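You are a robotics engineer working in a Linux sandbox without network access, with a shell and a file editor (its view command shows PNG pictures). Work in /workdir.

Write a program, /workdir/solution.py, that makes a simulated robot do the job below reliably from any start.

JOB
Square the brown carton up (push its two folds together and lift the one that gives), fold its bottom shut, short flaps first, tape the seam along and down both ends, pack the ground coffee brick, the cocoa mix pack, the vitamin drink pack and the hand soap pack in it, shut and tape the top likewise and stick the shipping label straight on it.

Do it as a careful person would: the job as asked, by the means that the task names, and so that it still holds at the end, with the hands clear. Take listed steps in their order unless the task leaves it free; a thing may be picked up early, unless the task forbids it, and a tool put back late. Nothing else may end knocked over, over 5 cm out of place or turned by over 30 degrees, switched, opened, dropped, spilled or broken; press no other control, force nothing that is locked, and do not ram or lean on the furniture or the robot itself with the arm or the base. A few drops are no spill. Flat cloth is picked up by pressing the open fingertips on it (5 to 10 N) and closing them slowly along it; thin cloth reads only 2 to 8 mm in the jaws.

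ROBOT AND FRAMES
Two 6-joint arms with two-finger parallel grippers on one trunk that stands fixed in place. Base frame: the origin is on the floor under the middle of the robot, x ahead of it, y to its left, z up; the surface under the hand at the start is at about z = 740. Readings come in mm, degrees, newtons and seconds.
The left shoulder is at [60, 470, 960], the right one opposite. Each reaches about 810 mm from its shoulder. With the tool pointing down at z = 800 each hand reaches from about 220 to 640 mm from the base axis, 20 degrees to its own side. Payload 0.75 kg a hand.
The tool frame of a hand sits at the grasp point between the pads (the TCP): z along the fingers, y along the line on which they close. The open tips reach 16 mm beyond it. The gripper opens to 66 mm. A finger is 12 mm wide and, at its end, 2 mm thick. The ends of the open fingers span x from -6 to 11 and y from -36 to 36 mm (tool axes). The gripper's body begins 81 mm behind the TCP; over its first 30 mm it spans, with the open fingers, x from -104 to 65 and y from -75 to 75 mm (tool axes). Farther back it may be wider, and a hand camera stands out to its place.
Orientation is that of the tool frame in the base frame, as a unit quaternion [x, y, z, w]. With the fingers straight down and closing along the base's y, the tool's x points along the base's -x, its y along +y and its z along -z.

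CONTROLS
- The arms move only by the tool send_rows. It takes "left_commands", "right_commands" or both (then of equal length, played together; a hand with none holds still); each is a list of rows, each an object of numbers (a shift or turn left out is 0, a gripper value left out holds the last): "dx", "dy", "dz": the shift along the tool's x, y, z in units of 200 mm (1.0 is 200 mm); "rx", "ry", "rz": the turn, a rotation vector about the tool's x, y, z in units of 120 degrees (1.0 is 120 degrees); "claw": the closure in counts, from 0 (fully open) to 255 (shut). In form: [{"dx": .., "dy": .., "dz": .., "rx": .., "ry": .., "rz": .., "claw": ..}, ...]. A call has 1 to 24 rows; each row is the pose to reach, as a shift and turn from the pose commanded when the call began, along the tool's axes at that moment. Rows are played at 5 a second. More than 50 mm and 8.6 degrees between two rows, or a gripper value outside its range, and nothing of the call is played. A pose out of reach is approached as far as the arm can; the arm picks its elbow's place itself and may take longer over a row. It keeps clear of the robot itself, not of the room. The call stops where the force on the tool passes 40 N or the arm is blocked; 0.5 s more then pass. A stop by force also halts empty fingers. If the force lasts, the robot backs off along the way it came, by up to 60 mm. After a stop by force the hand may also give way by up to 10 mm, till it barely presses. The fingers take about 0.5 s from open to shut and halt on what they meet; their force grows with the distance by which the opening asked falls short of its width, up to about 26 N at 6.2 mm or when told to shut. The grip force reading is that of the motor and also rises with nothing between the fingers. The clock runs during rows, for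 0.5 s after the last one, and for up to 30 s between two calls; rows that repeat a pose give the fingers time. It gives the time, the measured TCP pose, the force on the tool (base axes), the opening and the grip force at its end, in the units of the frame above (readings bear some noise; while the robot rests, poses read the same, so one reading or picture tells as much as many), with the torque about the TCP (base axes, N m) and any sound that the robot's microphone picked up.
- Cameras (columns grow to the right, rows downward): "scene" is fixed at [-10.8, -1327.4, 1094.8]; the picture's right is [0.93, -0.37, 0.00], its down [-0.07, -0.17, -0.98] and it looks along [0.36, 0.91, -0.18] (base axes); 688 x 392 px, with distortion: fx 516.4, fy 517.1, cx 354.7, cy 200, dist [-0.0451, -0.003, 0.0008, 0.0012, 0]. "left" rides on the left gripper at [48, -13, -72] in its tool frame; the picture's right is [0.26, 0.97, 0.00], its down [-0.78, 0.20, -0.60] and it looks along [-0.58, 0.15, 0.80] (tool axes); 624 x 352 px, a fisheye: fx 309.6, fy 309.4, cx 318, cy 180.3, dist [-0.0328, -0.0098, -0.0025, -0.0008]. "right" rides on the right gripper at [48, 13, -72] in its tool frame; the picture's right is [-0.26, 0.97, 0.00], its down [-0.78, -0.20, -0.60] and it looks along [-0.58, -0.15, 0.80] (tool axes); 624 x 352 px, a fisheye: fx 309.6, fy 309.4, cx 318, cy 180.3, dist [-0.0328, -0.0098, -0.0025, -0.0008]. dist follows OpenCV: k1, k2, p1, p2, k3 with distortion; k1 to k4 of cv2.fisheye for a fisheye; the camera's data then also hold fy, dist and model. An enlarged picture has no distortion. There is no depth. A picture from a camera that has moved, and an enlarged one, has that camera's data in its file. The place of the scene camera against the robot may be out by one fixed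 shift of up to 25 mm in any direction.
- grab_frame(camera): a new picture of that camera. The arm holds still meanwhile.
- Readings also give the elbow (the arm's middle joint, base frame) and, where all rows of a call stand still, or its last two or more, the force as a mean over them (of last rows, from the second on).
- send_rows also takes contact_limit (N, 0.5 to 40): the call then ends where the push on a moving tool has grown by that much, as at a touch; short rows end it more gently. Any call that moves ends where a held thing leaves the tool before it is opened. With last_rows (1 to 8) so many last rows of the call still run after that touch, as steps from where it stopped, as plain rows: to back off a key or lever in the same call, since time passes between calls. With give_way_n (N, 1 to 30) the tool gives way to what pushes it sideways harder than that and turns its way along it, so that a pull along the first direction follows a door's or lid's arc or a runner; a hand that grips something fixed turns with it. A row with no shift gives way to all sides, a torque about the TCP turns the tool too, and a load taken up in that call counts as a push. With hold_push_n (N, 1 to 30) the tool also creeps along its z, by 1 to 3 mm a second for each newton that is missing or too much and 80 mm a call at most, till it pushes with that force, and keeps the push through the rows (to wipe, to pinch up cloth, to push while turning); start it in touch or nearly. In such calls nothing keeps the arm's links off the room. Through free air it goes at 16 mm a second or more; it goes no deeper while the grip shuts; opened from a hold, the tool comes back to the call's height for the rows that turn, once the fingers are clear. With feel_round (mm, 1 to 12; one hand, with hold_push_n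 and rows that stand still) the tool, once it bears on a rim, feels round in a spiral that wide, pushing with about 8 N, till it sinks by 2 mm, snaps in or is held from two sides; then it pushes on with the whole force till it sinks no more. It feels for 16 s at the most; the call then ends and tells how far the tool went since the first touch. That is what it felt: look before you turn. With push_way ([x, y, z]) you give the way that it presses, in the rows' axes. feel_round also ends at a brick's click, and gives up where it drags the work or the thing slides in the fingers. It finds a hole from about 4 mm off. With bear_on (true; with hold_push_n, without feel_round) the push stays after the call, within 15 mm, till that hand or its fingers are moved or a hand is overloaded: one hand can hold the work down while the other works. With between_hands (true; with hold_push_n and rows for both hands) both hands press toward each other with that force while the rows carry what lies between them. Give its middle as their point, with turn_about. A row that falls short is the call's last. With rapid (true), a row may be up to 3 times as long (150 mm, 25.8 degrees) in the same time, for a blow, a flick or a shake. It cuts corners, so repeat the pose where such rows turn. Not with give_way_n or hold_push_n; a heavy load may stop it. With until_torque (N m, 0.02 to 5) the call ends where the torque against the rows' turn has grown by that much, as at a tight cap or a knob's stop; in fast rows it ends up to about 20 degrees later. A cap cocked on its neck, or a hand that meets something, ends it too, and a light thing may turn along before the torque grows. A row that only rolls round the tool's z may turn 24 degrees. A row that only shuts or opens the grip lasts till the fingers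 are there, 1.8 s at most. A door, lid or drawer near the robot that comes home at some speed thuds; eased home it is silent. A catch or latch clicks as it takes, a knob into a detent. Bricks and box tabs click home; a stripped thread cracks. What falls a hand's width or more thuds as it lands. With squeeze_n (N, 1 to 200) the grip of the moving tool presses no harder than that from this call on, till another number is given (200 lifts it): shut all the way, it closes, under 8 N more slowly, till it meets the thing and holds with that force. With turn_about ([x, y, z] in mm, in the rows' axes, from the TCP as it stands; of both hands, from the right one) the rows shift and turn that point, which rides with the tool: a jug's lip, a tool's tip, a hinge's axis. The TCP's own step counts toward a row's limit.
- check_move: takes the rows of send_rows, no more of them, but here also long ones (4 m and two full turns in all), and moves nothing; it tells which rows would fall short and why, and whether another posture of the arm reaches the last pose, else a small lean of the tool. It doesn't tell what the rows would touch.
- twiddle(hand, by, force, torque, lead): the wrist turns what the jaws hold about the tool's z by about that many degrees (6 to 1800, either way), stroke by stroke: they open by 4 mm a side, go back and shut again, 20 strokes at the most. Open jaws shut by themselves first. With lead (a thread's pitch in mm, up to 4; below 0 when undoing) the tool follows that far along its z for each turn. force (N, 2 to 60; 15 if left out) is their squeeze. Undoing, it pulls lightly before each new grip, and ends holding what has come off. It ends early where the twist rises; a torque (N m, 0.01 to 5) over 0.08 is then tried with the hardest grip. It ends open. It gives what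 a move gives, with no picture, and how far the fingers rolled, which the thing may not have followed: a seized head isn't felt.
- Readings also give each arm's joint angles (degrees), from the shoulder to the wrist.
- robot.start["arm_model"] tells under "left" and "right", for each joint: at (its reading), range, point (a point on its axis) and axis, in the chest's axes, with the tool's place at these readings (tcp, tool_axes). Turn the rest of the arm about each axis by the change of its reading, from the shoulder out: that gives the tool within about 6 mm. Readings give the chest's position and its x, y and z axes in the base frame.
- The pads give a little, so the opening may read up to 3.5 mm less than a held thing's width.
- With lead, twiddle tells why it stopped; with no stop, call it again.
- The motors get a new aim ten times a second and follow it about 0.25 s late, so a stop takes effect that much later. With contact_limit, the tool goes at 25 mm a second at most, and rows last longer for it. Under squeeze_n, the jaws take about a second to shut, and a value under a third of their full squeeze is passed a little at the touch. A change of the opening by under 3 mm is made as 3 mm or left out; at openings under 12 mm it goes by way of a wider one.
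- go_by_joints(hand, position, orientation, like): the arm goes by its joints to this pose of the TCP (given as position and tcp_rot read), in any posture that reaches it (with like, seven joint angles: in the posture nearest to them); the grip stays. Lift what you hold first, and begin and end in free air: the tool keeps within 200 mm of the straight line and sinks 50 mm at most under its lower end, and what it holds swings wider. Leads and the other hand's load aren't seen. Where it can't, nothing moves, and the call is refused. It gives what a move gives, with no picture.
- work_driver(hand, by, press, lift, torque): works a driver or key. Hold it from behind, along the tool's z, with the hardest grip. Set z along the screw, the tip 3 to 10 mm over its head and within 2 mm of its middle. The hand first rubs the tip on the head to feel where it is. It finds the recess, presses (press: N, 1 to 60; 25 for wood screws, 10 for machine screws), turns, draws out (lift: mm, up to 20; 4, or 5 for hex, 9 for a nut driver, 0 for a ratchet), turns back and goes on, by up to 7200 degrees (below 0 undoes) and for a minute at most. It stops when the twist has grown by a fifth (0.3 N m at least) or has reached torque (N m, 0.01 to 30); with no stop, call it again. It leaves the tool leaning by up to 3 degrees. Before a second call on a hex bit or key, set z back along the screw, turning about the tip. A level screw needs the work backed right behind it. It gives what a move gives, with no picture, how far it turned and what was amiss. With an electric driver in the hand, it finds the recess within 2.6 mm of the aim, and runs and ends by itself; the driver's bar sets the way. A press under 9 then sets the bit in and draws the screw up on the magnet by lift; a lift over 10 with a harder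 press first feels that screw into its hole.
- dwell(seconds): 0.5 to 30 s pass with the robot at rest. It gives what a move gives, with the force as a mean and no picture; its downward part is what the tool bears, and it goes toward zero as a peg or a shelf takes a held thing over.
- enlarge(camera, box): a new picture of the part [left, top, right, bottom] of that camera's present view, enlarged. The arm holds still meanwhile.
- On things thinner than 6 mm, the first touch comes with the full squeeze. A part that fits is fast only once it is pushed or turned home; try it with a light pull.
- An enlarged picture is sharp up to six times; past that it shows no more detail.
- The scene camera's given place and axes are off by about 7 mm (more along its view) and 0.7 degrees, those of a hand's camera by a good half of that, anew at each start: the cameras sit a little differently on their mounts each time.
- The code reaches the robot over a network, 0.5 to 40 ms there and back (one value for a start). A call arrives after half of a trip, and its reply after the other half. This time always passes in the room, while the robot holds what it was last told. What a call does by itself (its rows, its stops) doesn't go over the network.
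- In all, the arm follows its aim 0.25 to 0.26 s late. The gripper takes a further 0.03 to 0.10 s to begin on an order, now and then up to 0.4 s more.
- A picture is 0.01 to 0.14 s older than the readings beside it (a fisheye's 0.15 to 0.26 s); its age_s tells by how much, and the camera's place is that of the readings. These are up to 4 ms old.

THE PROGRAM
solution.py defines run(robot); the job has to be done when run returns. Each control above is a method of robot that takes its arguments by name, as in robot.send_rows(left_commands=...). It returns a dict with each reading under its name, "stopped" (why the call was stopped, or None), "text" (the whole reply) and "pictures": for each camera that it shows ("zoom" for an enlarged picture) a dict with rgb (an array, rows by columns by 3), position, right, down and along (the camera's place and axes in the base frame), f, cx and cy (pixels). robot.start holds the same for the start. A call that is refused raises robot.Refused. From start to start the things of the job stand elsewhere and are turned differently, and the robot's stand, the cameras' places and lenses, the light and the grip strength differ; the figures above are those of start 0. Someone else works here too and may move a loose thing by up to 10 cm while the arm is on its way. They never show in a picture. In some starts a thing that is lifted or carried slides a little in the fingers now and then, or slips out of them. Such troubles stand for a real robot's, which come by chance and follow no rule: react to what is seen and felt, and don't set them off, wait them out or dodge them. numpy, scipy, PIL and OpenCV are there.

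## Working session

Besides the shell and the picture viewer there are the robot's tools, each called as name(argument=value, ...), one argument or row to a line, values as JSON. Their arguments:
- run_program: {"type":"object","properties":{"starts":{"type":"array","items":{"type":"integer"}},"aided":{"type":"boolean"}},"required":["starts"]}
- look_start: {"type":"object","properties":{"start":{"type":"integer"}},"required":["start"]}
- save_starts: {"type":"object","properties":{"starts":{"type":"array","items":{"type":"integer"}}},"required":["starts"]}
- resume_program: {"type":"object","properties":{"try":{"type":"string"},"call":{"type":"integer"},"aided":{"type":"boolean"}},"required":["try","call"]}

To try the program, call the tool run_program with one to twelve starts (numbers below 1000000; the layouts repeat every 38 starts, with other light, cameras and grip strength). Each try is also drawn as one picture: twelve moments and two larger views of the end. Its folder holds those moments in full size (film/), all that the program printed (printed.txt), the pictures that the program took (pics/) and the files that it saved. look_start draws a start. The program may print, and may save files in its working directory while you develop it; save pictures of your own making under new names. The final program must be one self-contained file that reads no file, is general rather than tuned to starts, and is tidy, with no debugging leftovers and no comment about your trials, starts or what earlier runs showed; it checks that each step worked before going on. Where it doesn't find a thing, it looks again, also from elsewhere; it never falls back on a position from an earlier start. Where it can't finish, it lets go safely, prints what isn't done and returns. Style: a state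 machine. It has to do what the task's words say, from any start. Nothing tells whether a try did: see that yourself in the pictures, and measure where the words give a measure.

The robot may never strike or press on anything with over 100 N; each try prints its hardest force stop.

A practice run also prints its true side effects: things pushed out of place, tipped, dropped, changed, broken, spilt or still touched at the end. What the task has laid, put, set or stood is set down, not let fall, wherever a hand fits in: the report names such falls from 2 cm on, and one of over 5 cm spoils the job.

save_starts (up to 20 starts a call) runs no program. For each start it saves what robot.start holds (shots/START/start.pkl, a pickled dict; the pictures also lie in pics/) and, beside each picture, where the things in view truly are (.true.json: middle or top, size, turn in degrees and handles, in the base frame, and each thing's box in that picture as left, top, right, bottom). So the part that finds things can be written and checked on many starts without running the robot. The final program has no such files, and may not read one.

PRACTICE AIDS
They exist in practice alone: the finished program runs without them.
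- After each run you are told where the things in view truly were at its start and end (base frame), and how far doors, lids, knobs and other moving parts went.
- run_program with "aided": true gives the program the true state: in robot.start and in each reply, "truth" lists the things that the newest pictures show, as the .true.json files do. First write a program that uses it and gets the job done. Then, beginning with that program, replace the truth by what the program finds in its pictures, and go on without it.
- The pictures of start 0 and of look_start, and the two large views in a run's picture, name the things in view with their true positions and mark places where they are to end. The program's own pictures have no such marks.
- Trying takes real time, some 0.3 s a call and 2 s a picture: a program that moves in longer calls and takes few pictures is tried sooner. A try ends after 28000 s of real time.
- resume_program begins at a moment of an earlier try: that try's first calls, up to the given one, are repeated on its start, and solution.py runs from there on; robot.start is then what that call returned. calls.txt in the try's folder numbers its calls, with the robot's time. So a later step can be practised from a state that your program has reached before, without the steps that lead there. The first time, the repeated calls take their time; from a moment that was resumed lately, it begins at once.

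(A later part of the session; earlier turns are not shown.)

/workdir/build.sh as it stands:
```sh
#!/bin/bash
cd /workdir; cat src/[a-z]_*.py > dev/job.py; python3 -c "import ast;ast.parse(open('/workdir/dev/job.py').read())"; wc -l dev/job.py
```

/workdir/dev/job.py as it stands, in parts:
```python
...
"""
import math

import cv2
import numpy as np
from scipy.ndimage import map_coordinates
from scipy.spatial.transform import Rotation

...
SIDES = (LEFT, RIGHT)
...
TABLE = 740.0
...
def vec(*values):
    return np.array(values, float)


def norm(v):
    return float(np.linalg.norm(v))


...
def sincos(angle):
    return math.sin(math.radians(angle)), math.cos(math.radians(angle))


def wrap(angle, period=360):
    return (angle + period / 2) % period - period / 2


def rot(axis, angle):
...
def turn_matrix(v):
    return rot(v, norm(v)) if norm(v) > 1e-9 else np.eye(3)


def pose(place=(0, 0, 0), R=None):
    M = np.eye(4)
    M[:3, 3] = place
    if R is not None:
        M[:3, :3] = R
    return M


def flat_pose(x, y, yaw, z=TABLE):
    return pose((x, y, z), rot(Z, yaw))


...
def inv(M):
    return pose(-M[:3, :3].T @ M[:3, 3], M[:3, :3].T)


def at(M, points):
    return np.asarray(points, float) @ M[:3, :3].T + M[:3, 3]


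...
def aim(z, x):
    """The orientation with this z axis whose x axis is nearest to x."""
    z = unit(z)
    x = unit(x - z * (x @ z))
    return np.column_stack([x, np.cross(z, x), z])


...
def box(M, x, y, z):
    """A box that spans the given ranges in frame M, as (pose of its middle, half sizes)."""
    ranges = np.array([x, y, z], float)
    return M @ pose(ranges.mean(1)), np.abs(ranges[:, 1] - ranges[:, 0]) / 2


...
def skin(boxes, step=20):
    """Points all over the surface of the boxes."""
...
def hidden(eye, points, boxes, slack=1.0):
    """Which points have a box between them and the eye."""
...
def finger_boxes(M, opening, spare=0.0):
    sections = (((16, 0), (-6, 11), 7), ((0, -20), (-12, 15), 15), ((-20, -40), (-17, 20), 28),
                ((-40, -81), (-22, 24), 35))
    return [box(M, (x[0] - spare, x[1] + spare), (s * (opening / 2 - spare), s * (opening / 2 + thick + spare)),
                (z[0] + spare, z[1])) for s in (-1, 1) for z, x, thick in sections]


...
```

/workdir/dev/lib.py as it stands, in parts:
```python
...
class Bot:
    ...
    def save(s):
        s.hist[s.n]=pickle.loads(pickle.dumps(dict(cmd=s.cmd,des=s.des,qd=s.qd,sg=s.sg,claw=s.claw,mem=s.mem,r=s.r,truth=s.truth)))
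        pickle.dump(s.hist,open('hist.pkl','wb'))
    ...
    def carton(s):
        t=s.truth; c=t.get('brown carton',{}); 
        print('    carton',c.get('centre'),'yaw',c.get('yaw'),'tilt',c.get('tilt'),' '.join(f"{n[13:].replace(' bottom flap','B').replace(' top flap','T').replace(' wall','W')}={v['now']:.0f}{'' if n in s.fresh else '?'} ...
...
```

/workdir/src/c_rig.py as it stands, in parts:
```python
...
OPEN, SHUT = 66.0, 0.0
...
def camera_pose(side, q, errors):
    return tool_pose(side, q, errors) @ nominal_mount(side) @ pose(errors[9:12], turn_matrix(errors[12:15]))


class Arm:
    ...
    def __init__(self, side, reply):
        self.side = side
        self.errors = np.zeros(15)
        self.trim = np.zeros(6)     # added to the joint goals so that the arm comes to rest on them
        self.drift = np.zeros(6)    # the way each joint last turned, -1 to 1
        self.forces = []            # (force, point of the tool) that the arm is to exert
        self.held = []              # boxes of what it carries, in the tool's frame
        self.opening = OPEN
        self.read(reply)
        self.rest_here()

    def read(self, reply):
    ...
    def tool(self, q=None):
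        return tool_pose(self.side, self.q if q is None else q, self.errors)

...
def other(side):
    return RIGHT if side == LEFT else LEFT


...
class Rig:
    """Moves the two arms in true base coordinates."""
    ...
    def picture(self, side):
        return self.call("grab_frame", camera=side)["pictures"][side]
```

View /workdir/pics/s.png

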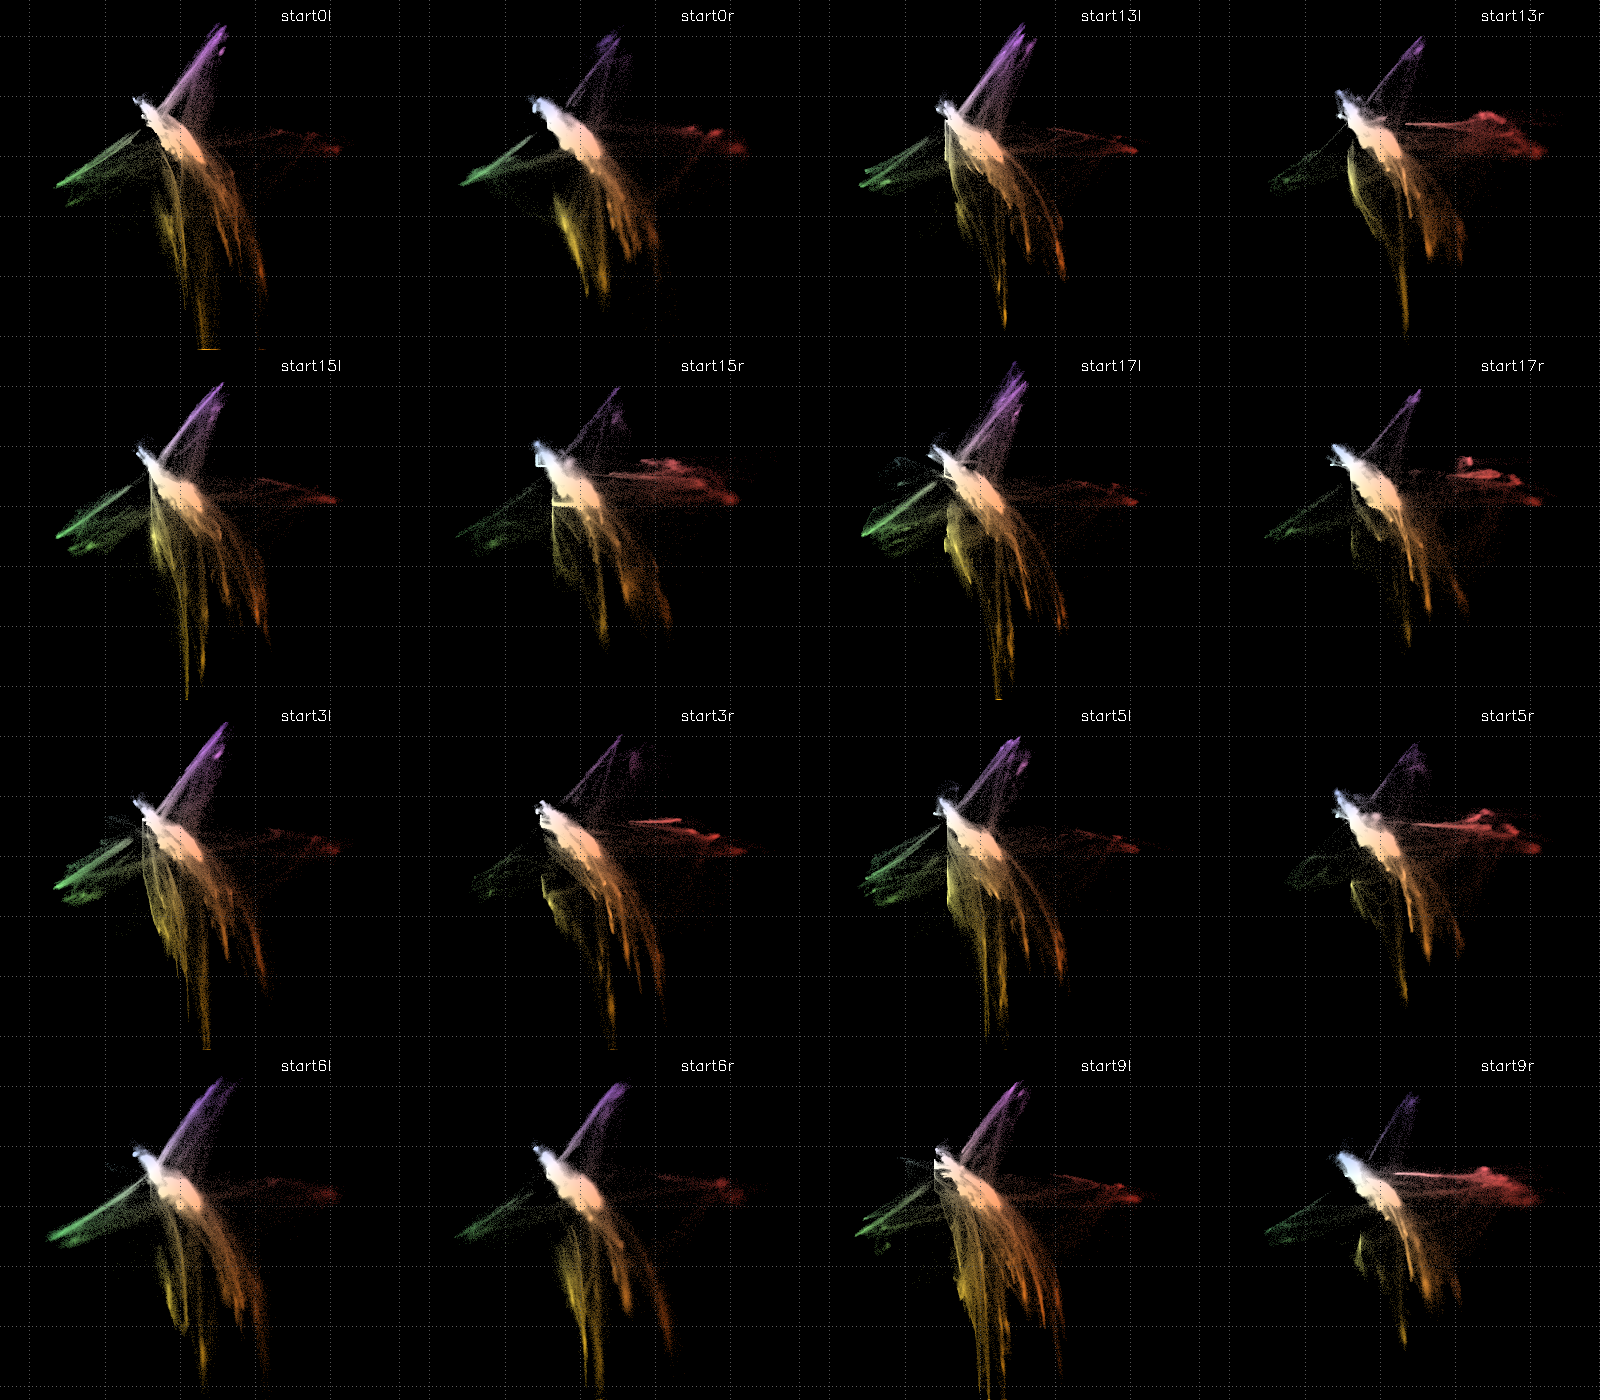

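```bash
cd /workdir; cat > src/b_things.py <<'E'


# ---------------------------------------------------------------------------------------------
# The things
# ---------------------------------------------------------------------------------------------

# A part is a box. Its kind tells which outline a picture shows of it: "solid" (its silhouette),
# "sheet" (its broad face), "disc" (the circle on its top) or None; its tint names its colour.
Part = namedtuple("Part", "place half kind tint")


def part(M, x, y, z, kind=None, tint=None):
    return Part(*box(M, x, y, z), kind, tint)


def span(size):
    return -size / 2, size / 2


class Thing:
    """Something whose place is measured. Its first three values are x, y and yaw."""

    name = tint = top = None
    period = 360

    def __init__(self, *values):
        self.values = vec(*values)

    def frame(self, values=None):
        return flat_pose(*(self.values if values is None else values)[:3])

    def parts(self, values):
        raise NotImplementedError

    def boxes(self, values=None):
        return [(p.place, p.half) for p in self.parts(self.values if values is None else values)]

    def doubt(self):
        """How far each value may be from where it is expected."""
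        return vec(40, 40, 20)

    def changed(self, values):
        twin = copy.copy(self)
        twin.values = np.array(values, float)
        return twin


class Pack(Thing):
    period = 180

    def __init__(self, name, tint, size):
        super().__init__(0, 0, 0)
        self.name, self.tint, self.size = name, tint, size
        self.floor = TABLE

    @property
    def top(self):
        return self.floor + self.size[2]

    def frame(self, values=None):
        return flat_pose(*(self.values if values is None else values), self.floor)

    def parts(self, values):
        return [part(self.frame(values), span(self.size[0]), span(self.size[1]), (0, self.size[2]), "solid", self.tint)]


class Feeder(Thing):
    """The label feeder. Its frame is under the label's middle, with x from the free end into the feeder."""

    name, tint, top, period = "label feeder", "white", TABLE + 75.5, 180
    LABEL = (114, 76)

    def __init__(self):
        super().__init__(0, 0, 0)
        self.has_label = True

    def parts(self, values):
        M = self.frame(values)
        label = part(M, span(self.LABEL[0]), span(self.LABEL[1]), (75, 75.5), "sheet", self.tint)
        return [part(M, (-33, 85), span(120), (0, 74))] + [label] * self.has_label


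class Gun(Thing):
    """The tape gun. Its frame is in the roller's middle, with x from the handle toward the roller."""

    name, tint, top = "tape gun", "red", TABLE + 52
    WEIGHT, CENTRE = 4.1, vec(-125, 48, 0)

    def __init__(self):
        super().__init__(0, 0, 0)

    def frame(self, values=None):
        return flat_pose(*(self.values if values is None else values), TABLE + 29)

    def parts(self, values):
        M = self.frame(values)
        roll = M @ pose((-103, 58.5, 0))
        return [part(roll, span(76), span(76), (23, 25), "disc", self.tint),
                part(M, (-295, -167), (23, 45), span(32), "solid", self.tint),
                part(roll, span(100), span(100), (-29, 22)),
                part(M, (-50, 11), (-11, 30), span(56))]


class Carton(Thing):
    """The carton. Its values: x, y, yaw, the angle between its walls, and the inward angles of the four upper flaps.

    Lying, its frame is under the front wall's middle, with x toward the fold that gives and y toward the top
    flaps. Standing, it is under the carton's middle, with x along the seam, away from the robot.
    """

    name, tint, top, period = "carton", "card", TABLE + 10, 180
    LENGTH, WIDTH, HEIGHT, FLAP, BOARD = 220, 150, 101, 76, 3.6
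    WALL, FAR, NEAR, LEFT_FLAP, RIGHT_FLAP = 3, 4, 5, 6, 7

    def __init__(self):
        super().__init__(0, 0, 0, 2, 0, 0, 0, 0)
        self.stance = "flat"    # then "tube" (lying), "upturned" (standing on its top flaps) and "upright"

    def lies(self):
        return self.stance in ("flat", "tube")

    def rim(self):
        """The height of the upper long flaps' hinges over the table."""
        return self.HEIGHT + (2.5 if self.stance == "upright" else self.FLAP)

    def mouth(self, values=None):
        """The frame in the middle between the upper long flaps' hinges, or, lying, between the bottom flaps'."""
        values = self.values if values is None else values
        if not self.lies():
            return self.frame(values) @ pose(self.rim() * Z)
        s, c = sincos(values[self.WALL])
        middle = (c * self.WIDTH / 2, -self.HEIGHT / 2, self.BOARD + s * self.WIDTH / 2)
        return self.frame(values) @ pose(middle, rot(X, 90))

    def doubt(self):
        return np.r_[40, 40, 20, {"flat": [0] * 5, "tube": [20] + [0] * 4}.get(self.stance, [8] + [20] * 4)]

    def hinges(self, values=None):
        """For each upper flap, its hinge's frame (x along it, y inward, z up) and its wall's length."""
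        values = self.values if values is None else values
        s, c = sincos(values[self.WALL])
        along, across, mouth = X * self.LENGTH / 2, vec(c, s, 0) * self.WIDTH / 2, self.mouth(values)
        sides = {self.FAR: (along - 4 * Z, across), self.NEAR: (-along - 4 * Z, -across),
                 self.LEFT_FLAP: (across, -along), self.RIGHT_FLAP: (-across, along)}
        return {flap: (mouth @ pose(middle, aim(Z, half)) @ pose(-self.BOARD / 2 * Y), 2 * norm(half))
                for flap, (middle, half) in sides.items()}

    def parts(self, values):
        parts, board = [], span(self.BOARD)
        for flap, (hinge, length) in self.hinges(values).items():
            height = self.HEIGHT - (0 if length > self.WIDTH + 1 else 8)
            upper = hinge @ pose(R=rot(X, -values[flap]))
            lower = hinge @ pose(-height * Z, rot(X, 90 if self.stance == "upright" else 0))
            parts += [part(hinge, span(length), board, (-height, 0), "sheet", self.tint),
                      part(upper, span(length - 6), board, (0, self.FLAP), "sheet", self.tint),
                      part(lower, span(length - 6), board, (-self.FLAP, 0), "sheet", self.tint)]
        return parts
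E
cat > src/d_sight.py <<'E'


# ---------------------------------------------------------------------------------------------
# Measuring in pictures
# ---------------------------------------------------------------------------------------------

def above(value, limit, softness):
    return np.clip(0.5 + (value - limit) / softness, 0, 1)


def chroma(rgb):
    logs = np.log(rgb + 4)
    return logs[..., 0] - logs[..., 1], logs[..., 1] - logs[..., 2]


def card_chroma(views):
    """The carton's colour as one camera shows it: the densest bright tan in its pictures."""
    rgb = np.concatenate([view.rgb for view in views])
    a, b = chroma(rgb)
    bright = (rgb[..., 0] > 110) & (rgb[..., 0] < 248)
    counts, a_bins, b_bins = np.histogram2d(a[bright], b[bright], (70, 90), ((0.05, 0.4), (0.15, 0.6)),
                                            weights=rgb[..., 1][bright] ** 2)
    i, j = np.unravel_index(cv2.GaussianBlur(counts, (0, 0), 1.5).argmax(), counts.shape)
    return a_bins[i] + 0.0025, b_bins[j] + 0.0025


def tint_map(rgb, card, tint):
    """How much each pixel has the named colour, 0 to 1. Colours are told relative to the carton's."""
    a, b = chroma(rgb)
    a, b, light = a - card[0], b - card[1], rgb.max(2)
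    redness = a - 0.75 * b
    tests = {
        "card": lambda: (above(0.06, redness, 0.04), above(b, -0.11, 0.05), above(0.2, b, 0.1), above(a, -0.26, 0.1)),
        "wood": lambda: (above(redness, 0.06, 0.04), above(0.32, redness, 0.1), above(0.22, b, 0.1), above(b, -0.3, 0.1)),
        "yellow": lambda: (above(b, 0.22, 0.15), above(0.04 + 0.18 * b, a, 0.08), above(a, -0.33, 0.08)),
        "orange": lambda: (above(b, 0.22, 0.15), above(a, 0.05 + 0.2 * b, 0.08), above(b + 0.3, a, 0.1)),
        "purple": lambda: (above(-0.5, b, 0.15), above(redness, 0.33, 0.1)),
        "green": lambda: (above(-0.36, a, 0.15), above(b, -0.3, 0.1)),
        "red": lambda: (above(redness, 0.5, 0.2), above(0.25, b, 0.1), above(b, -0.5, 0.1)),
        "white": lambda: (above(-0.19, b, 0.06), above(-0.12, a, 0.06), above(a, -0.36, 0.06), above(light, 135, 40)),
    }[tint]()
    result = np.prod(tests + (above(light, 30, 20),), axis=0).astype(np.float32)
    if tint not in ("card", "wood"):
        result = cv2.morphologyEx(result, cv2.MORPH_CLOSE, cv2.getStructuringElement(cv2.MORPH_ELLIPSE, (7, 7)))
    return result


def sample(image, pixels):
    """The image's values at the pixels (columns, rows); zero outside of it."""
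    shape, count = pixels.shape[:-1], pixels.size // 2
    grid = np.zeros((-(-max(count, 1) // 1000) * 1000, 2), np.float32)
    grid[:count] = np.clip(pixels.reshape(-1, 2), -9, 9999)
    values = cv2.remap(image, grid.reshape(-1, 1000, 2), None, cv2.INTER_LINEAR)
    return values.reshape(-1, *image.shape[2:])[:count].reshape(shape + image.shape[2:])


class View:
    """A picture of a hand's camera, with where the arms stood for it."""

    def __init__(self, picture, rig, side):
        self.arm, self.q = rig[side], rig[side].q.copy()
        self.rgb = cv2.GaussianBlur(picture["rgb"].astype(np.float32), (0, 0), 0.7)
        self.focus, self.middle = vec(picture["f"], picture["fy"]), vec(picture["cx"], picture["cy"])
        self.distortion = np.r_[picture["dist"][::-1], 1]
        self.jitter = np.zeros(6)
        self.tints = {}
        self.free = self.free_pixels(rig)

    def camera(self, errors=None, jitter=None):
        jitter = self.jitter if jitter is None else jitter
        errors = self.arm.errors if errors is None else errors
        return camera_pose(self.arm.side, self.q, errors) @ pose(jitter[:3], turn_matrix(jitter[3:]))

    def eye(self):
        return self.camera()[:3, 3]

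    def project(self, points, camera=None):
        camera = self.camera() if camera is None else camera
        local = (points - camera[:3, 3]) @ camera[:3, :3]
        radius = np.hypot(local[..., 0], local[..., 1]) + 1e-9
        angle = np.minimum(np.arctan2(radius, local[..., 2]), 1.4)
        return self.middle + self.focus * local[..., :2] * (angle * np.polyval(self.distortion, angle**2) / radius)[..., None]

    def rays(self, pixels):
        flat = (pixels - self.middle) / self.focus
        radius = np.linalg.norm(flat, axis=-1) + 1e-9
        angle = np.minimum(radius, 1.2)
        for _ in range(8):
            angle = np.minimum(radius / np.polyval(self.distortion, angle**2), 1.4)
        local = np.concatenate([flat * (np.sin(angle) / radius)[..., None], np.cos(angle)[..., None]], -1)
        return local @ self.camera()[:3, :3].T

    def free_pixels(self, rig):
        """1 where the picture shows neither the robot nor the lens's rim."""
        height, width = self.rgb.shape[:2]
        grid = np.stack(np.meshgrid(np.arange(2, width, 4), np.arange(2, height, 4)), -1).astype(float)
        opening = max(self.arm.width, 0)
        screens = finger_boxes(self.arm.tool(), opening, 2) + rig[other(self.arm.side)].boxes()
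        covered = hidden(self.eye(), self.eye() + 500 * self.rays(grid).reshape(-1, 3), screens).reshape(grid.shape[:2])
        covered |= np.linalg.norm(grid - self.middle, axis=-1) > 303
        covered = cv2.dilate(covered.astype(np.uint8), np.ones((3, 3)))
        return cv2.resize(1 - covered, (width, height), interpolation=cv2.INTER_NEAREST).astype(np.float32)

    def tint(self, name):
        if name not in self.tints:
            self.tints[name] = tint_map(self.rgb, self.arm.card, name)
        return self.tints[name]

    def sees(self, points, screens=()):
        return (sample(self.free, self.project(points)) > 0.99) & ~hidden(self.eye(), points, screens)


def contour(piece, eye, spacing):
    """Points on a part's outline as the eye sees it, with the outline's direction, in the part's frame."""
    half, local = piece.half, at(inv(piece.place), eye)
    if piece.kind == "disc":
        angles = np.linspace(0, 2 * np.pi, max(12, int(2 * np.pi * half[0] / spacing)), endpoint=False)
        ring = np.column_stack([np.cos(angles), np.sin(angles), 0 * angles])
        return ring * half[0] + Z * half[2] * np.sign(local[2]), np.cross(Z, ring)
    points, ways, thin = [], [], int(np.argmin(half))
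    for k in range(3):
        i, j = (k + 1) % 3, (k + 2) % 3
        count = max(1, round(2 * half[k] / spacing))
        for si, sj in ((1, 1), (1, -1), (-1, 1), (-1, -1)):
            if piece.kind == "solid":
                shown = (si * local[i] > half[i]) != (sj * local[j] > half[j])
            else:
                shown = k != thin and (si if thin == i else sj) * local[thin] > 0
            if shown:
                edge = np.zeros((count, 3))
                edge[:, i], edge[:, j] = si * half[i], sj * half[j]
                edge[:, k] = ((np.arange(count) + 0.5) / count * 2 - 1) * half[k]
                points.append(edge)
                ways.append(np.tile(np.eye(3)[k], (count, 1)))
    return (np.concatenate(points), np.concatenate(ways)) if points else (np.zeros((0, 3)), np.zeros((0, 3)))


class Outline:
    """The visible outline of one thing in one view, as points that are tied to its parts."""

    def __init__(self, view, thing, screens, spacing=9):
        self.view, self.thing = view, thing
        camera, parts = view.camera(), thing.parts(thing.values)
        eye = camera[:3, 3]
        found = [(i, *contour(p, eye, max(3, spacing * norm(p.place[:3, 3] - eye) / 310)))
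                 for i, p in enumerate(parts) if p.kind]
        self.owner = np.concatenate([np.full(len(points), i) for i, points, _ in found])
        self.local = np.concatenate([points for _, points, _ in found])
        places = np.array([p.place for p in parts])[self.owner]
        points = self.points(parts)
        ways = np.einsum("nij,nj->ni", places[:, :3, :3], np.concatenate([ways for _, _, ways in found]))
        outward = np.cross(ways, points - eye)
        outward /= np.linalg.norm(outward, axis=1, keepdims=True) + 1e-9
        outward *= np.where(((points - places[:, :3, 3]) * outward).sum(1) < 0, -1, 1)[:, None]
        screens = [(p.place, p.half) for p in parts if p.kind != "disc"] + list(screens)
        keep = view.sees(points + 0.7 * outward, screens) & (np.linalg.norm(points - eye, axis=1) < 650)
        self.owner, self.local, self.outward = self.owner[keep], self.local[keep], outward[keep]
        points, ways = points[keep], ways[keep]
        self.pixels = view.project(points, camera)
        along = view.project(points + ways, camera) - self.pixels
        along /= np.linalg.norm(along, axis=1, keepdims=True) + 1e-9
        self.normals = np.column_stack([-along[:, 1], along[:, 0]])
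        flip = ((view.project(points + self.outward, camera) - self.pixels) * self.normals).sum(1) < 0
        self.normals[flip] *= -1

    def points(self, parts):
        places = np.array([p.place for p in parts])[self.owner]
        return np.einsum("nij,nj->ni", places[:, :3, :3], self.local) + places[:, :3, 3]

    def edges(self, radius, plain):
        """For each point, how far outward the picture's edge lies (pixels), and whether one was found.

        An edge is a change of colour where the thing's tint ends; plain is the weight of other changes.
        """
        step = 0.5 if radius < 8 else 1.0
        side = round(3 / step)
        offsets = step * np.arange(-round(radius / step) - side, round(radius / step) + side + 1)
        grid = self.pixels[:, None] + offsets[:, None] * self.normals[:, None]
        along = (self.normals[:, ::-1] * (1, -1))[:, None]
        colours = sum(sample(self.view.rgb, grid + k * along) for k in (-1.5, 0, 1.5)) / 3
        tints = np.cumsum(sample(self.view.tint(self.thing.tint), grid), 1)
        free = sample(self.view.free, grid) > 0.99
        count = len(offsets) - 2 * side

        def moved(array, by):
            return array[:, side + by:side + by + count]

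        near = max(1, round(0.5 / step))
        change = np.linalg.norm(moved(colours, near) - moved(colours, -near), axis=2) / (2 * near * step)
        change /= moved(colours, 0).mean(2) + 30
        ending = (moved(tints, -1) - moved(tints, -side) - moved(tints, side - 1) + moved(tints, 0)) / (side - 1)
        window = 1 - 0.5 * (offsets[side:-side] / radius) ** 2
        score = np.sqrt(change) * (plain + np.maximum(ending, 0)) * window * (moved(free, -side) & moved(free, side))
        rows, best = np.arange(len(score)), score.argmax(1)
        found = (score[rows, best] > 0.05) & (change[rows, best] > 0.025) & (best > 0) & (best < count - 1)
        for _ in range(2):
            best = np.clip(best, 1, count - 2)
            best = best - 1 + np.column_stack([change[rows, best + k] for k in (-1, 0, 1)]).argmax(1)
        best = np.clip(best, 1, count - 2)
        a, b, c = (change[rows, best + k] for k in (-1, 0, 1))
        return offsets[side + best] + step * np.clip(0.5 * (a - c) / np.minimum(a - 2 * b + c, -1e-9), -1, 1), found


ERROR_DOUBT = np.r_[[2.5] * 6, [15] * 3, [3.5] * 3, [0.45] * 3]
JITTER_DOUBT = vec(0.4, 0.4, 0.4, 0.08, 0.08, 0.08)


def fit(views, things, radii, screens=(), calibrate=False, plain=0.0):
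    """Moves the things, and with calibrate the arms' errors too, till their outlines lie on the pictures' edges.

    Returns, for each thing, how many of its outline's points lie on an edge and how many are in view.
    """
    arms = list(dict.fromkeys(view.arm for view in views)) if calibrate else []
    blocks = [(thing, "values", thing.values.copy(), thing.doubt()) for thing in things]
    blocks += [(arm, "errors", np.zeros(15), ERROR_DOUBT) for arm in arms]
    blocks += [(view, "jitter", np.zeros(6), JITTER_DOUBT) for view in views]
    ends = np.cumsum([len(block[2]) for block in blocks])
    columns = {block[0]: np.arange(end - len(block[2]), end) for block, end in zip(blocks, ends)}
    expected, doubt = (np.concatenate([block[i] for block in blocks]) for i in (2, 3))
    support = {}
    for radius in radii:
        now = np.concatenate([getattr(owner, name) for owner, name, _, _ in blocks])
        variants = {thing: [thing.parts(thing.values + 0.02 * e) for e in np.vstack([0 * thing.values, np.eye(len(thing.values))])]
                    for thing in things}
        slopes, misses, support = [], [], {thing: np.zeros(2, int) for thing in things}
        for view in views:
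            camera = view.camera()
            cameras = [(columns[view][i], view.camera(jitter=view.jitter + 0.02 * e)) for i, e in enumerate(np.eye(6))]
            if calibrate:
                cameras += [(columns[view.arm][i], view.camera(view.arm.errors + 0.02 * e)) for i, e in enumerate(np.eye(15))]
            for thing in things:
                others = [(p.place, p.half) for o in things if o is not thing for p in variants[o][0]]
                outline = Outline(view, thing, others + list(screens))
                if len(outline.pixels) < 4:
                    continue
                offsets, found = outline.edges(radius, plain)
                support[thing] += (found & (np.abs(offsets) < 1.5)).sum(), len(found)
                points = outline.points(variants[thing][0])
                moves = [(column, view.project(points, moved)) for column, moved in cameras]
                moves += [(column, view.project(outline.points(parts), camera))
                          for column, parts in zip(columns[thing], variants[thing][1:])]
                slope = np.zeros((len(points), len(now)))
                for column, pixels in moves:
                    slope[:, column] = ((pixels - outline.pixels) * outline.normals).sum(1) / 0.02
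                slopes.append(slope[found] * doubt)
                misses.append(offsets[found])
        if not slopes:
            break
        A, b, noise = np.concatenate(slopes), np.concatenate(misses), max(0.7, radius / 4)
        back = (expected - now) / np.maximum(doubt, 1e-9)
        change, weights = np.zeros(len(now)), np.ones(len(b))
        for widen in (3, 2, 1, 1, 1):
            weights = 1 / (1 + ((b - A @ change) / (noise * widen)) ** 2) / (2 * noise) ** 2
            change = np.linalg.solve(A.T @ (A * weights[:, None]) + np.eye(len(now)), A.T @ (weights * b) + back)
        for owner, name, _, _ in blocks:
            setattr(owner, name, (now + change * doubt)[columns[owner]])
    return support


MAP_STEP = 4.0
MAP_X, MAP_Y = np.arange(120, 860, MAP_STEP), np.arange(-900, 760, MAP_STEP)


def top_view(views, tint, height, screens=()):
    """A map of the level plane at this height: how much each cell has the tint, and by how many views it is seen."""
    points = np.stack(np.meshgrid(MAP_X, MAP_Y, [height], indexing="ij"), -1).reshape(-1, 3)
    total, count = np.zeros((2, len(points)))
    for view in views:
        near = np.flatnonzero(np.linalg.norm(points - view.eye(), axis=1) < 2.6 * (view.eye()[2] - height))
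        near = near[view.sees(points[near], screens)]
        total[near] += sample(view.tint(tint), view.project(points[near]))
        count[near] += 1
    return (total / np.maximum(count, 1)).reshape(len(MAP_X), -1), count.reshape(len(MAP_X), -1)


def find(thing, views, screens=(), allowed=None):
    """Puts the thing where its footprint best matches the views from above. Returns the match, up to 1."""
    shares, count = top_view(views, thing.tint, thing.top, screens)
    seen = np.minimum(count, 2) / min(2, len(views))
    tinted = [p for p in thing.parts(np.r_[0, 0, 0, thing.values[3:]]) if p.kind]
    cells = int(np.linalg.norm(skin([(p.place, p.half) for p in tinted], 200)[:, :2], axis=1).max() / MAP_STEP) + 6
    grid = np.stack(np.meshgrid(*[np.arange(-cells, cells + 1) * MAP_STEP] * 2, [0], indexing="ij"), -1)[:, :, 0]
    best = -1
    for yaw in range(0, thing.period, 6):
        inside = np.zeros(grid.shape[:2], np.uint8)
        for p in tinted:
            local = (grid @ rot(Z, yaw) + p.place[2, 3] * Z - p.place[:3, 3]) @ p.place[:3, :3]
            inside |= np.hypot(local[..., 0], local[..., 1]) < p.half[0] if p.kind == "disc" else \
                (np.abs(local) < p.half + 1).all(-1)
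        ring = cv2.dilate(inside, np.ones((9, 9))) - inside
        match = cv2.filter2D(shares * seen, -1, inside / inside.sum() - 0.8 * ring / ring.sum(), borderType=cv2.BORDER_CONSTANT)
        if allowed is not None:
            match = np.where(allowed, match, -1)
        if match.max() > best:
            best = match.max()
            i, j = np.unravel_index(match.argmax(), match.shape)
            thing.values = np.r_[MAP_X[i], MAP_Y[j], yaw, thing.values[3:]]
    return best
E
python3 - <<'E'
s=open('/workdir/src/a_geometry.py').read()
s=s.replace("import math\n\nimport cv2\nimport numpy as np\nfrom scipy.ndimage import map_coordinates\n","import copy\nimport math\nfrom collections import namedtuple\n\nimport cv2\nimport numpy as np\n")
open('/workdir/src/a_geometry.py','w').write(s)
s=open('/workdir/src/c_rig.py').read()
s=s.replace("        self.opening = OPEN\n","        self.opening = OPEN\n        self.card = (0.22, 0.32)    # the carton's colour in this hand's camera\n")
open('/workdir/src/c_rig.py','w').write(s)
E
./build.sh
cat > dev/draw.py <<'E'
from job import *
from PIL import Image
def overlay(view,things,scale=1,screens=(),radius=4,plain=0,tint=None):
    im=view.rgb.copy()
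    if tint: im=im*.4+view.tint(tint)[...,None]*150
    im[cv2.Canny(view.free.astype(np.uint8)*255,1,2)>0]=(0,0,255)
    im=cv2.resize(im.clip(0,255).astype(np.uint8),None,fx=scale,fy=scale,interpolation=cv2.INTER_CUBIC)
    for t in things:
        o=Outline(view,t,[b for u in things if u is not t for b in u.boxes()]+list(screens))
        if len(o.pixels)<4: continue
        off,ok=o.edges(radius,plain)
        for p,d,k in zip(o.pixels,off,ok): cv2.circle(im,tuple(int(x) for x in np.round((p+.5)*scale-.5)),1,(0,255,0) if k and abs(d)<1.5 else (255,0,255),-1)
    return im
def sheet(ims,cols,f='/workdir/pics/s.png',scale=1):
    ims=list(ims); ims+=[0*ims[0]]*(-len(ims)%cols); im=np.vstack([np.hstack(ims[i:i+cols]) for i in range(0,len(ims),cols)])
    Image.fromarray(cv2.resize(im,None,fx=scale,fy=scale,interpolation=cv2.INTER_AREA)).save(f)
def ortho(views,z,screens=()):
    P=np.stack(np.meshgrid(np.arange(1000,50,-4.),np.arange(800,-1000,-4.),[z],indexing='ij'),-1)[:,:,0]; S=[]
    for v in views:
        c=sample(v.rgb,v.project(P)); c[~v.sees(P.reshape(-1,3),screens).reshape(P.shape[:2])]=np.nan; S.append(c)
    import warnings
    with warnings.catch_warnings():
        warnings.simplefilter('ignore'); im=np.nan_to_num(np.nanmedian(S,0)).astype(np.uint8)
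    for x in range(100,1000,100): im[(1000-x)//4,::4]=255
    for y in range(-900,800,100): im[::4 if y else 1,(800-y)//4]=255
    return im
E
cat > an/sv.py <<'E'
import sys,pickle,glob,time; sys.path.insert(0,'/workdir/dev')
from draw import *
np.set_printoptions(precision=1,suppress=True,linewidth=170)
class Fake:
    def __init__(s,start): s.start=start
def load(f,n=12):
    L=pickle.load(open(f,'rb')); rig=Rig(Fake(L['start'])); V=[]
    for v in L['views'][:n]:
        for k in SIDES: rig[k].q=v['qs'][k]
        V.append(View(v['pic'],rig,v['side']))
    for k in SIDES: rig[k].card=card_chroma([v for v in V if v.arm.side==k])
    return L,rig,V
def packs(): return [Pack('ground coffee brick','yellow',(100,52,40)),Pack('cocoa mix pack','purple',(95,52,36)),Pack('vitamin drink pack','orange',(85,45,30)),Pack('hand soap pack','green',(70,45,30))]
def truth(L,t):
    T=L['truth']
    if isinstance(t,Pack): a=T[t.name]; return vec(*a['centre'][:2],a['yaw'])
    if isinstance(t,Carton): a=T['brown carton']; return vec(*a['centre'][:2],a['yaw'])
    if isinstance(t,Feeder): a=T['shipping label']; return vec(*a['centre'][:2],a['yaw']+90)
    a=T['red tape gun']; return vec(*at(flat_pose(*a['centre'][:2],a['yaw']),[142,-51,0])[:2],a['yaw'])
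if __name__=='__main__':
  ims=[]
  for f in sorted(glob.glob('/workdir/runs/057*/log.pkl')):
    t0=time.time(); L,rig,V=load(f); c=Carton(); m=find(c,V); e0=c.values[:3]-truth(L,c); t1=time.time()
    if abs(wrap(e0[2]))>90: c.values=np.r_[at(c.frame(),[150,0,0])[:2],c.values[2]+180,c.values[3:]]
    e0=c.values[:3]-truth(L,c); s=fit(V,[c],(40,30,20,12,7,4),calibrate=True); t2=time.time()
    print(f[18:-8],round(m,2),e0,c.values[:3]-truth(L,c),s[c],round(t1-t0,1),round(t2-t1,1))
    th=[c]; gx,gy=np.meshgrid(MAP_X,MAP_Y,indexing='ij'); al=gx<730
    for t in [Gun(),Feeder()]+packs():
        m=find(t,V,allowed=al if not isinstance(t,Gun) else None); th.append(t); e=t.values-truth(L,t); e[2]=wrap(e[2],t.period); print('   ',t.name[:6],round(m,2),e,end='')
        if isinstance(t,Gun): g=at(t.frame(),[-103,58,0]); al=al&(np.hypot(gx-g[0],gy-g[1])>100)
        if isinstance(t,Feeder): t.values[2]=wrap(t.values[2],180)
    t3=time.time(); s=fit(V,th,(12,8,5,3,3),calibrate=True); print(round(t3-t2,1),round(time.time()-t3,1))
    for t in th: e=t.values[:3]-truth(L,t); e[2]=wrap(e[2],t.period); print('   ',t.name[:6],s[t],e,end='')
    print(); [print('   ',rig[k].errors) for k in SIDES]
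    ims.append(ortho(V,740))
    if 'start5/' in f: sheet([overlay(v,th) for v in V],3,'/workdir/pics/o.png')
  sheet(ims,4)
E
python3 an/sv.py
```

```text
963 dev/job.py
start0 0.72 [  4.  -3. 360.] [ -7.1   6.3 360.5] [ 675 1710] 2.7 1.3
    tape g 0.46 [-27.7 -32.4 -22. ]    label  0.89 [-9.  4.  0.]    ground 0.75 [-9.  6.  6.]    cocoa  0.72 [-12.   0.   1.]    vitami 0.5 [-13.   2.  -6.]    hand s 0.77 [-8.  2.  1.]7.8 2.1
    carton [ 668 1639] [-6.8  4.3  0.3]    tape g [19 27] [-29.8 -31.2 -21.8]    label  [205 232] [-9.1  3.7  0.4]    ground [220 237] [-7.8  3.3  0.9]    cocoa  [204 218] [-9.1  3.5  0.3]    vitami [174 202] [-8.   4.   0.3]    hand s [140 159] [-8.6  2.9  0.7]
    [ 0.8  0.4  0.4 -4.5  1.8  0.1 -1.9 -3.7  4.9  1.6 -0.8 -1.7 -0.3  0.1  0.1]
    [ 0.2 -0.6  0.4  0.3  1.7  0.7  1.   3.4 -2.8 -3.5 -1.1  3.8  0.2  0.1  0.2]
start13 0.79 [ 0. -5.  1.] [-1.9  2.6  0.9] [ 665 1686] 2.4 1.2
    tape g 0.65 [-4.5 -5.6 -6. ]    label  0.92 [-7.  6.  2.]    ground 0.3 [ 18.  17. -80.]    cocoa  0.69 [-2.  0. -1.]    vitami 0.32 [-22.  16. -36.]    hand s 0.63 [-9.  0. -8.]6.8 2.3
    carton [ 680 1666] [-1.   0.9  0.5]    tape g [152 201] [0.6 8.3 1.9]    label  [123 143] [-4.6  2.2  0.2]    ground [ 47 207] [ 18.2  25.2 -87.4]    cocoa  [187 203] [-3.5  0.6 -0.3]    vitami [ 20 133] [-17.6  11.9 -37.7]    hand s [54 55] [-4.7  0.7  0. ]
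    [-0.1  0.2  0.8  0.1 -0.3  1.   0.8  1.3  3.9  0.5 -2.9 -1.8 -0.   0.4  0.2]
    [ 0.1  0.2 -0.8  1.4 -0.   1.6 -3.  -3.3 -1.9  0.6  2.6  8.3  0.1 -0.3 -0.1]
start15 0.64 [-24.7  -6.8 369. ] [  1.3   1.5 359.8] [ 706 1648] 2.3 1.0
    tape g 0.64 [-1.7 -4.4 -4. ]    label  0.79 [ 0.  0. -1.]    ground 0.5 [ 1. -1.  4.]    cocoa  0.73 [ 3. -2. -2.]    vitami 0.31 [-18.  36.  -9.]    hand s 0.82 [-1. -1.  2.]6.4 2.0
    carton [ 706 1642] [ 2.2  1.  -0.2]    tape g [118 170] [2.7 5.2 1.1]    label  [68 82] [ 1.2 -0.   0.5]    ground [188 219] [ 1.7  0.3 -0.3]    cocoa  [175 185] [ 2.8  1.4 -0. ]    vitami [ 24 126] [-28.1  35.3  -0.8]    hand s [ 99 104] [3.3 0.4 0.1]
    [ 0.6  0.  -0.1 -1.7 -1.1  4.  -2.1 -0.8 -0.3 -2.1 -1.8 -4.9  0.1  0.2  0.1]
    [-1.2  0.  -0.2  3.9  0.5  2.7  1.9 -1.3  1.1 -2.9 -1.5  0.3  0.1 -0.2 -0. ]
start17 0.75 [ -9.6  -1.3 357. ] [ -3.3   1.4 360.4] [ 736 1809] 2.3 1.0
    tape g 0.64 [ -7.8 -15.3  -9. ]    label  0.85 [-3.  2.  2.]    ground 0.62 [-5.  3.  0.]    cocoa  0.67 [-7. -1.  1.]    vitami 0.24 [ -8.  33. -40.]    hand s 0.87 [-6. -1. -1.]6.5 2.0
    carton [ 740 1810] [-3.1 -0.1  0.4]    tape g [ 84 116] [-4.8  7.7  2.7]    label  [114 140] [-5.4 -0.6  0.3]    ground [138 160] [-4.  -0.2 -0.4]    cocoa  [153 185] [-5.1 -1.3  0.3]    vitami [ 17 161] [-17.4  29.1 -43.9]    hand s [103 108] [-3.7 -0.5  0.1]
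    [-0.4 -0.1 -0.1  1.3  2.2  2.9  2.6 -0.5 -0.4  4.6 -0.3  2.4 -0.1  0.4  0.1]
    [-0.2  0.1  0.   0.9 -0.1 -4.5 -2.1 -1.1  1.1 -0.1  1.8 -7.8  0.2  0.  -0.1]
start3 0.64 [ 15.7  -5.8 354. ] [  3.6  -4.1 359.7] [ 770 1835] 2.5 1.2
    tape g 0.6 [ -7.7 -18.4 -10. ]    label  0.83 [ 3. -2.  0.]    ground 0.63 [ 5. -2. -2.]    cocoa  0.57 [ 4. -7. -2.]    vitami 0.43 [ 133. -563.  -83.]    hand s 0.74 [ 3. -4.  3.]9.0 3.4
    carton [ 767 1821] [ 0.7 -3.3 -0. ]    tape g [43 61] [ -8.2 -14.   -6.5]    label  [182 202] [ 0.6 -4.   0.1]    ground [192 203] [ 0.7 -3.1 -0.2]    cocoa  [178 196] [ 0.8 -2.7  0.1]    vitami [ 1 27] [ 133.7 -563.   -82.9]    hand s [129 133] [ 1.6 -2.9 -0. ]
    [-0.4  0.   0.   1.7  1.1 -0.4  5.7 -1.5  1.  -2.6 -4.1 -0.3  0.3  0.6  0.5]
    [ 1.3 -0.2  0.2 -4.7 -1.5 -2.1 -3.6  0.5 -1.1 -5.3 -1.1 -0.7 -0.4 -0.  -0. ]
start5 0.71 [ -7.   1. 361.] [ -5.1  -1.2 359.6] [ 703 1847] 2.9 1.8
    tape g 0.66 [-10.8  -7.9  -4. ]    label  0.76 [-3. -3.  0.]    ground 0.55 [-3. -5. -1.]    cocoa  0.74 [-3. -7.  3.]    vitami 0.24 [-26. -16.  34.]    hand s 0.79 [-5. -6.  1.]7.9 3.2
    carton [ 716 1839] [-5.1 -2.6 -0.6]    tape g [108 150] [-8.4  0.5  0.9]    label  [ 92 101] [-3.2 -5.6 -0.5]    ground [189 216] [-3.1 -3.1 -0.5]    cocoa  [69 71] [-1.5 -2.4  0. ]    vitami [ 17 149] [-17.6 -17.9  41.6]    hand s [89 92] [-1.5 -4.3 -0. ]
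    [ 1.2  0.5 -0.  -2.8 -0.9  2.  -3.4 -3.   3.  -2.4  0.4 -9.5  0.4  0.4  0.3]
    [-0.3  0.5 -0.3 -0.5  2.7  0.2  1.2  1.5  1.5 -1.7 -1.5  5.6  0.1  0.2  0.2]
start6 0.68 [ -1.2  -2.3 360. ] [  0.   -0.7 360.2] [ 592 1595] 3.9 1.7
    tape g 0.31 [-41.2 -51.8 -33. ]    label  0.9 [-1. -3.  2.]    ground 0.76 [ 2.  0. -1.]    cocoa  0.67 [ 0. -6.  2.]    vitami 0.58 [ 1. -5.  3.]    hand s 0.66 [ 3. -5. -2.]9.6 3.4
    carton [ 619 1573] [ 1.8 -3.7 -0.3]    tape g [17 31] [-40.2 -51.7 -30.5]    label  [178 198] [ 2.2 -5.4 -0.3]    ground [194 214] [ 3.9 -3.8 -0.3]    cocoa  [146 183] [ 3.9 -3.6 -0.7]    vitami [144 152] [ 4.6 -3.8 -0.7]    hand s [158 168] [ 4.4 -2.8 -0.5]
    [ 0.4  0.9 -0.9 -0.  -1.4 -3.9 -1.  -0.8  3.3 -3.8 -4.3  4.9  0.2 -0.1  0.2]
    [ 0.6 -0.2  0.  -3.3 -0.6  2.2 -1.4  1.3 -2.5 -2.3 -0.3  4.4  0.1 -0.1  0. ]
start9 0.76 [  4.8  -5.3 359. ] [ -1.9  -2.6 359.5] [ 680 1954] 3.0 1.8
    tape g 0.6 [-5.1 -2.9 -2. ]    label  0.89 [ 0. -3.  0.]    ground 0.72 [ 0. -4.  3.]    cocoa  0.71 [-1. -7.  1.]    vitami 0.53 [-3. -4. -3.]    hand s 0.7 [-4. -7. -2.]8.9 3.2
    carton [ 686 1929] [-2.  -3.1 -0.4]    tape g [181 258] [-2.6 -0.6  0.7]    label  [117 158] [-2.  -4.   0.3]    ground [204 230] [-1.6 -3.1 -0.1]    cocoa  [74 89] [-0.4 -2.  -1.6]    vitami [139 153] [-1.  -3.2 -0.1]    hand s [38 39] [-1.1 -1.9 -0.1]
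    [-0.   0.1  0.   0.7  0.1  0.5  0.7 -2.3  0.6  1.3  3.   5.1 -0.3  0.4  0.3]
    [ 0.1  0.9 -0.1 -1.5  0.2  1.1 -1.3  0.5  5.  -5.7 -1.5 -2.1 -0.1 -0.2  0. ]
```

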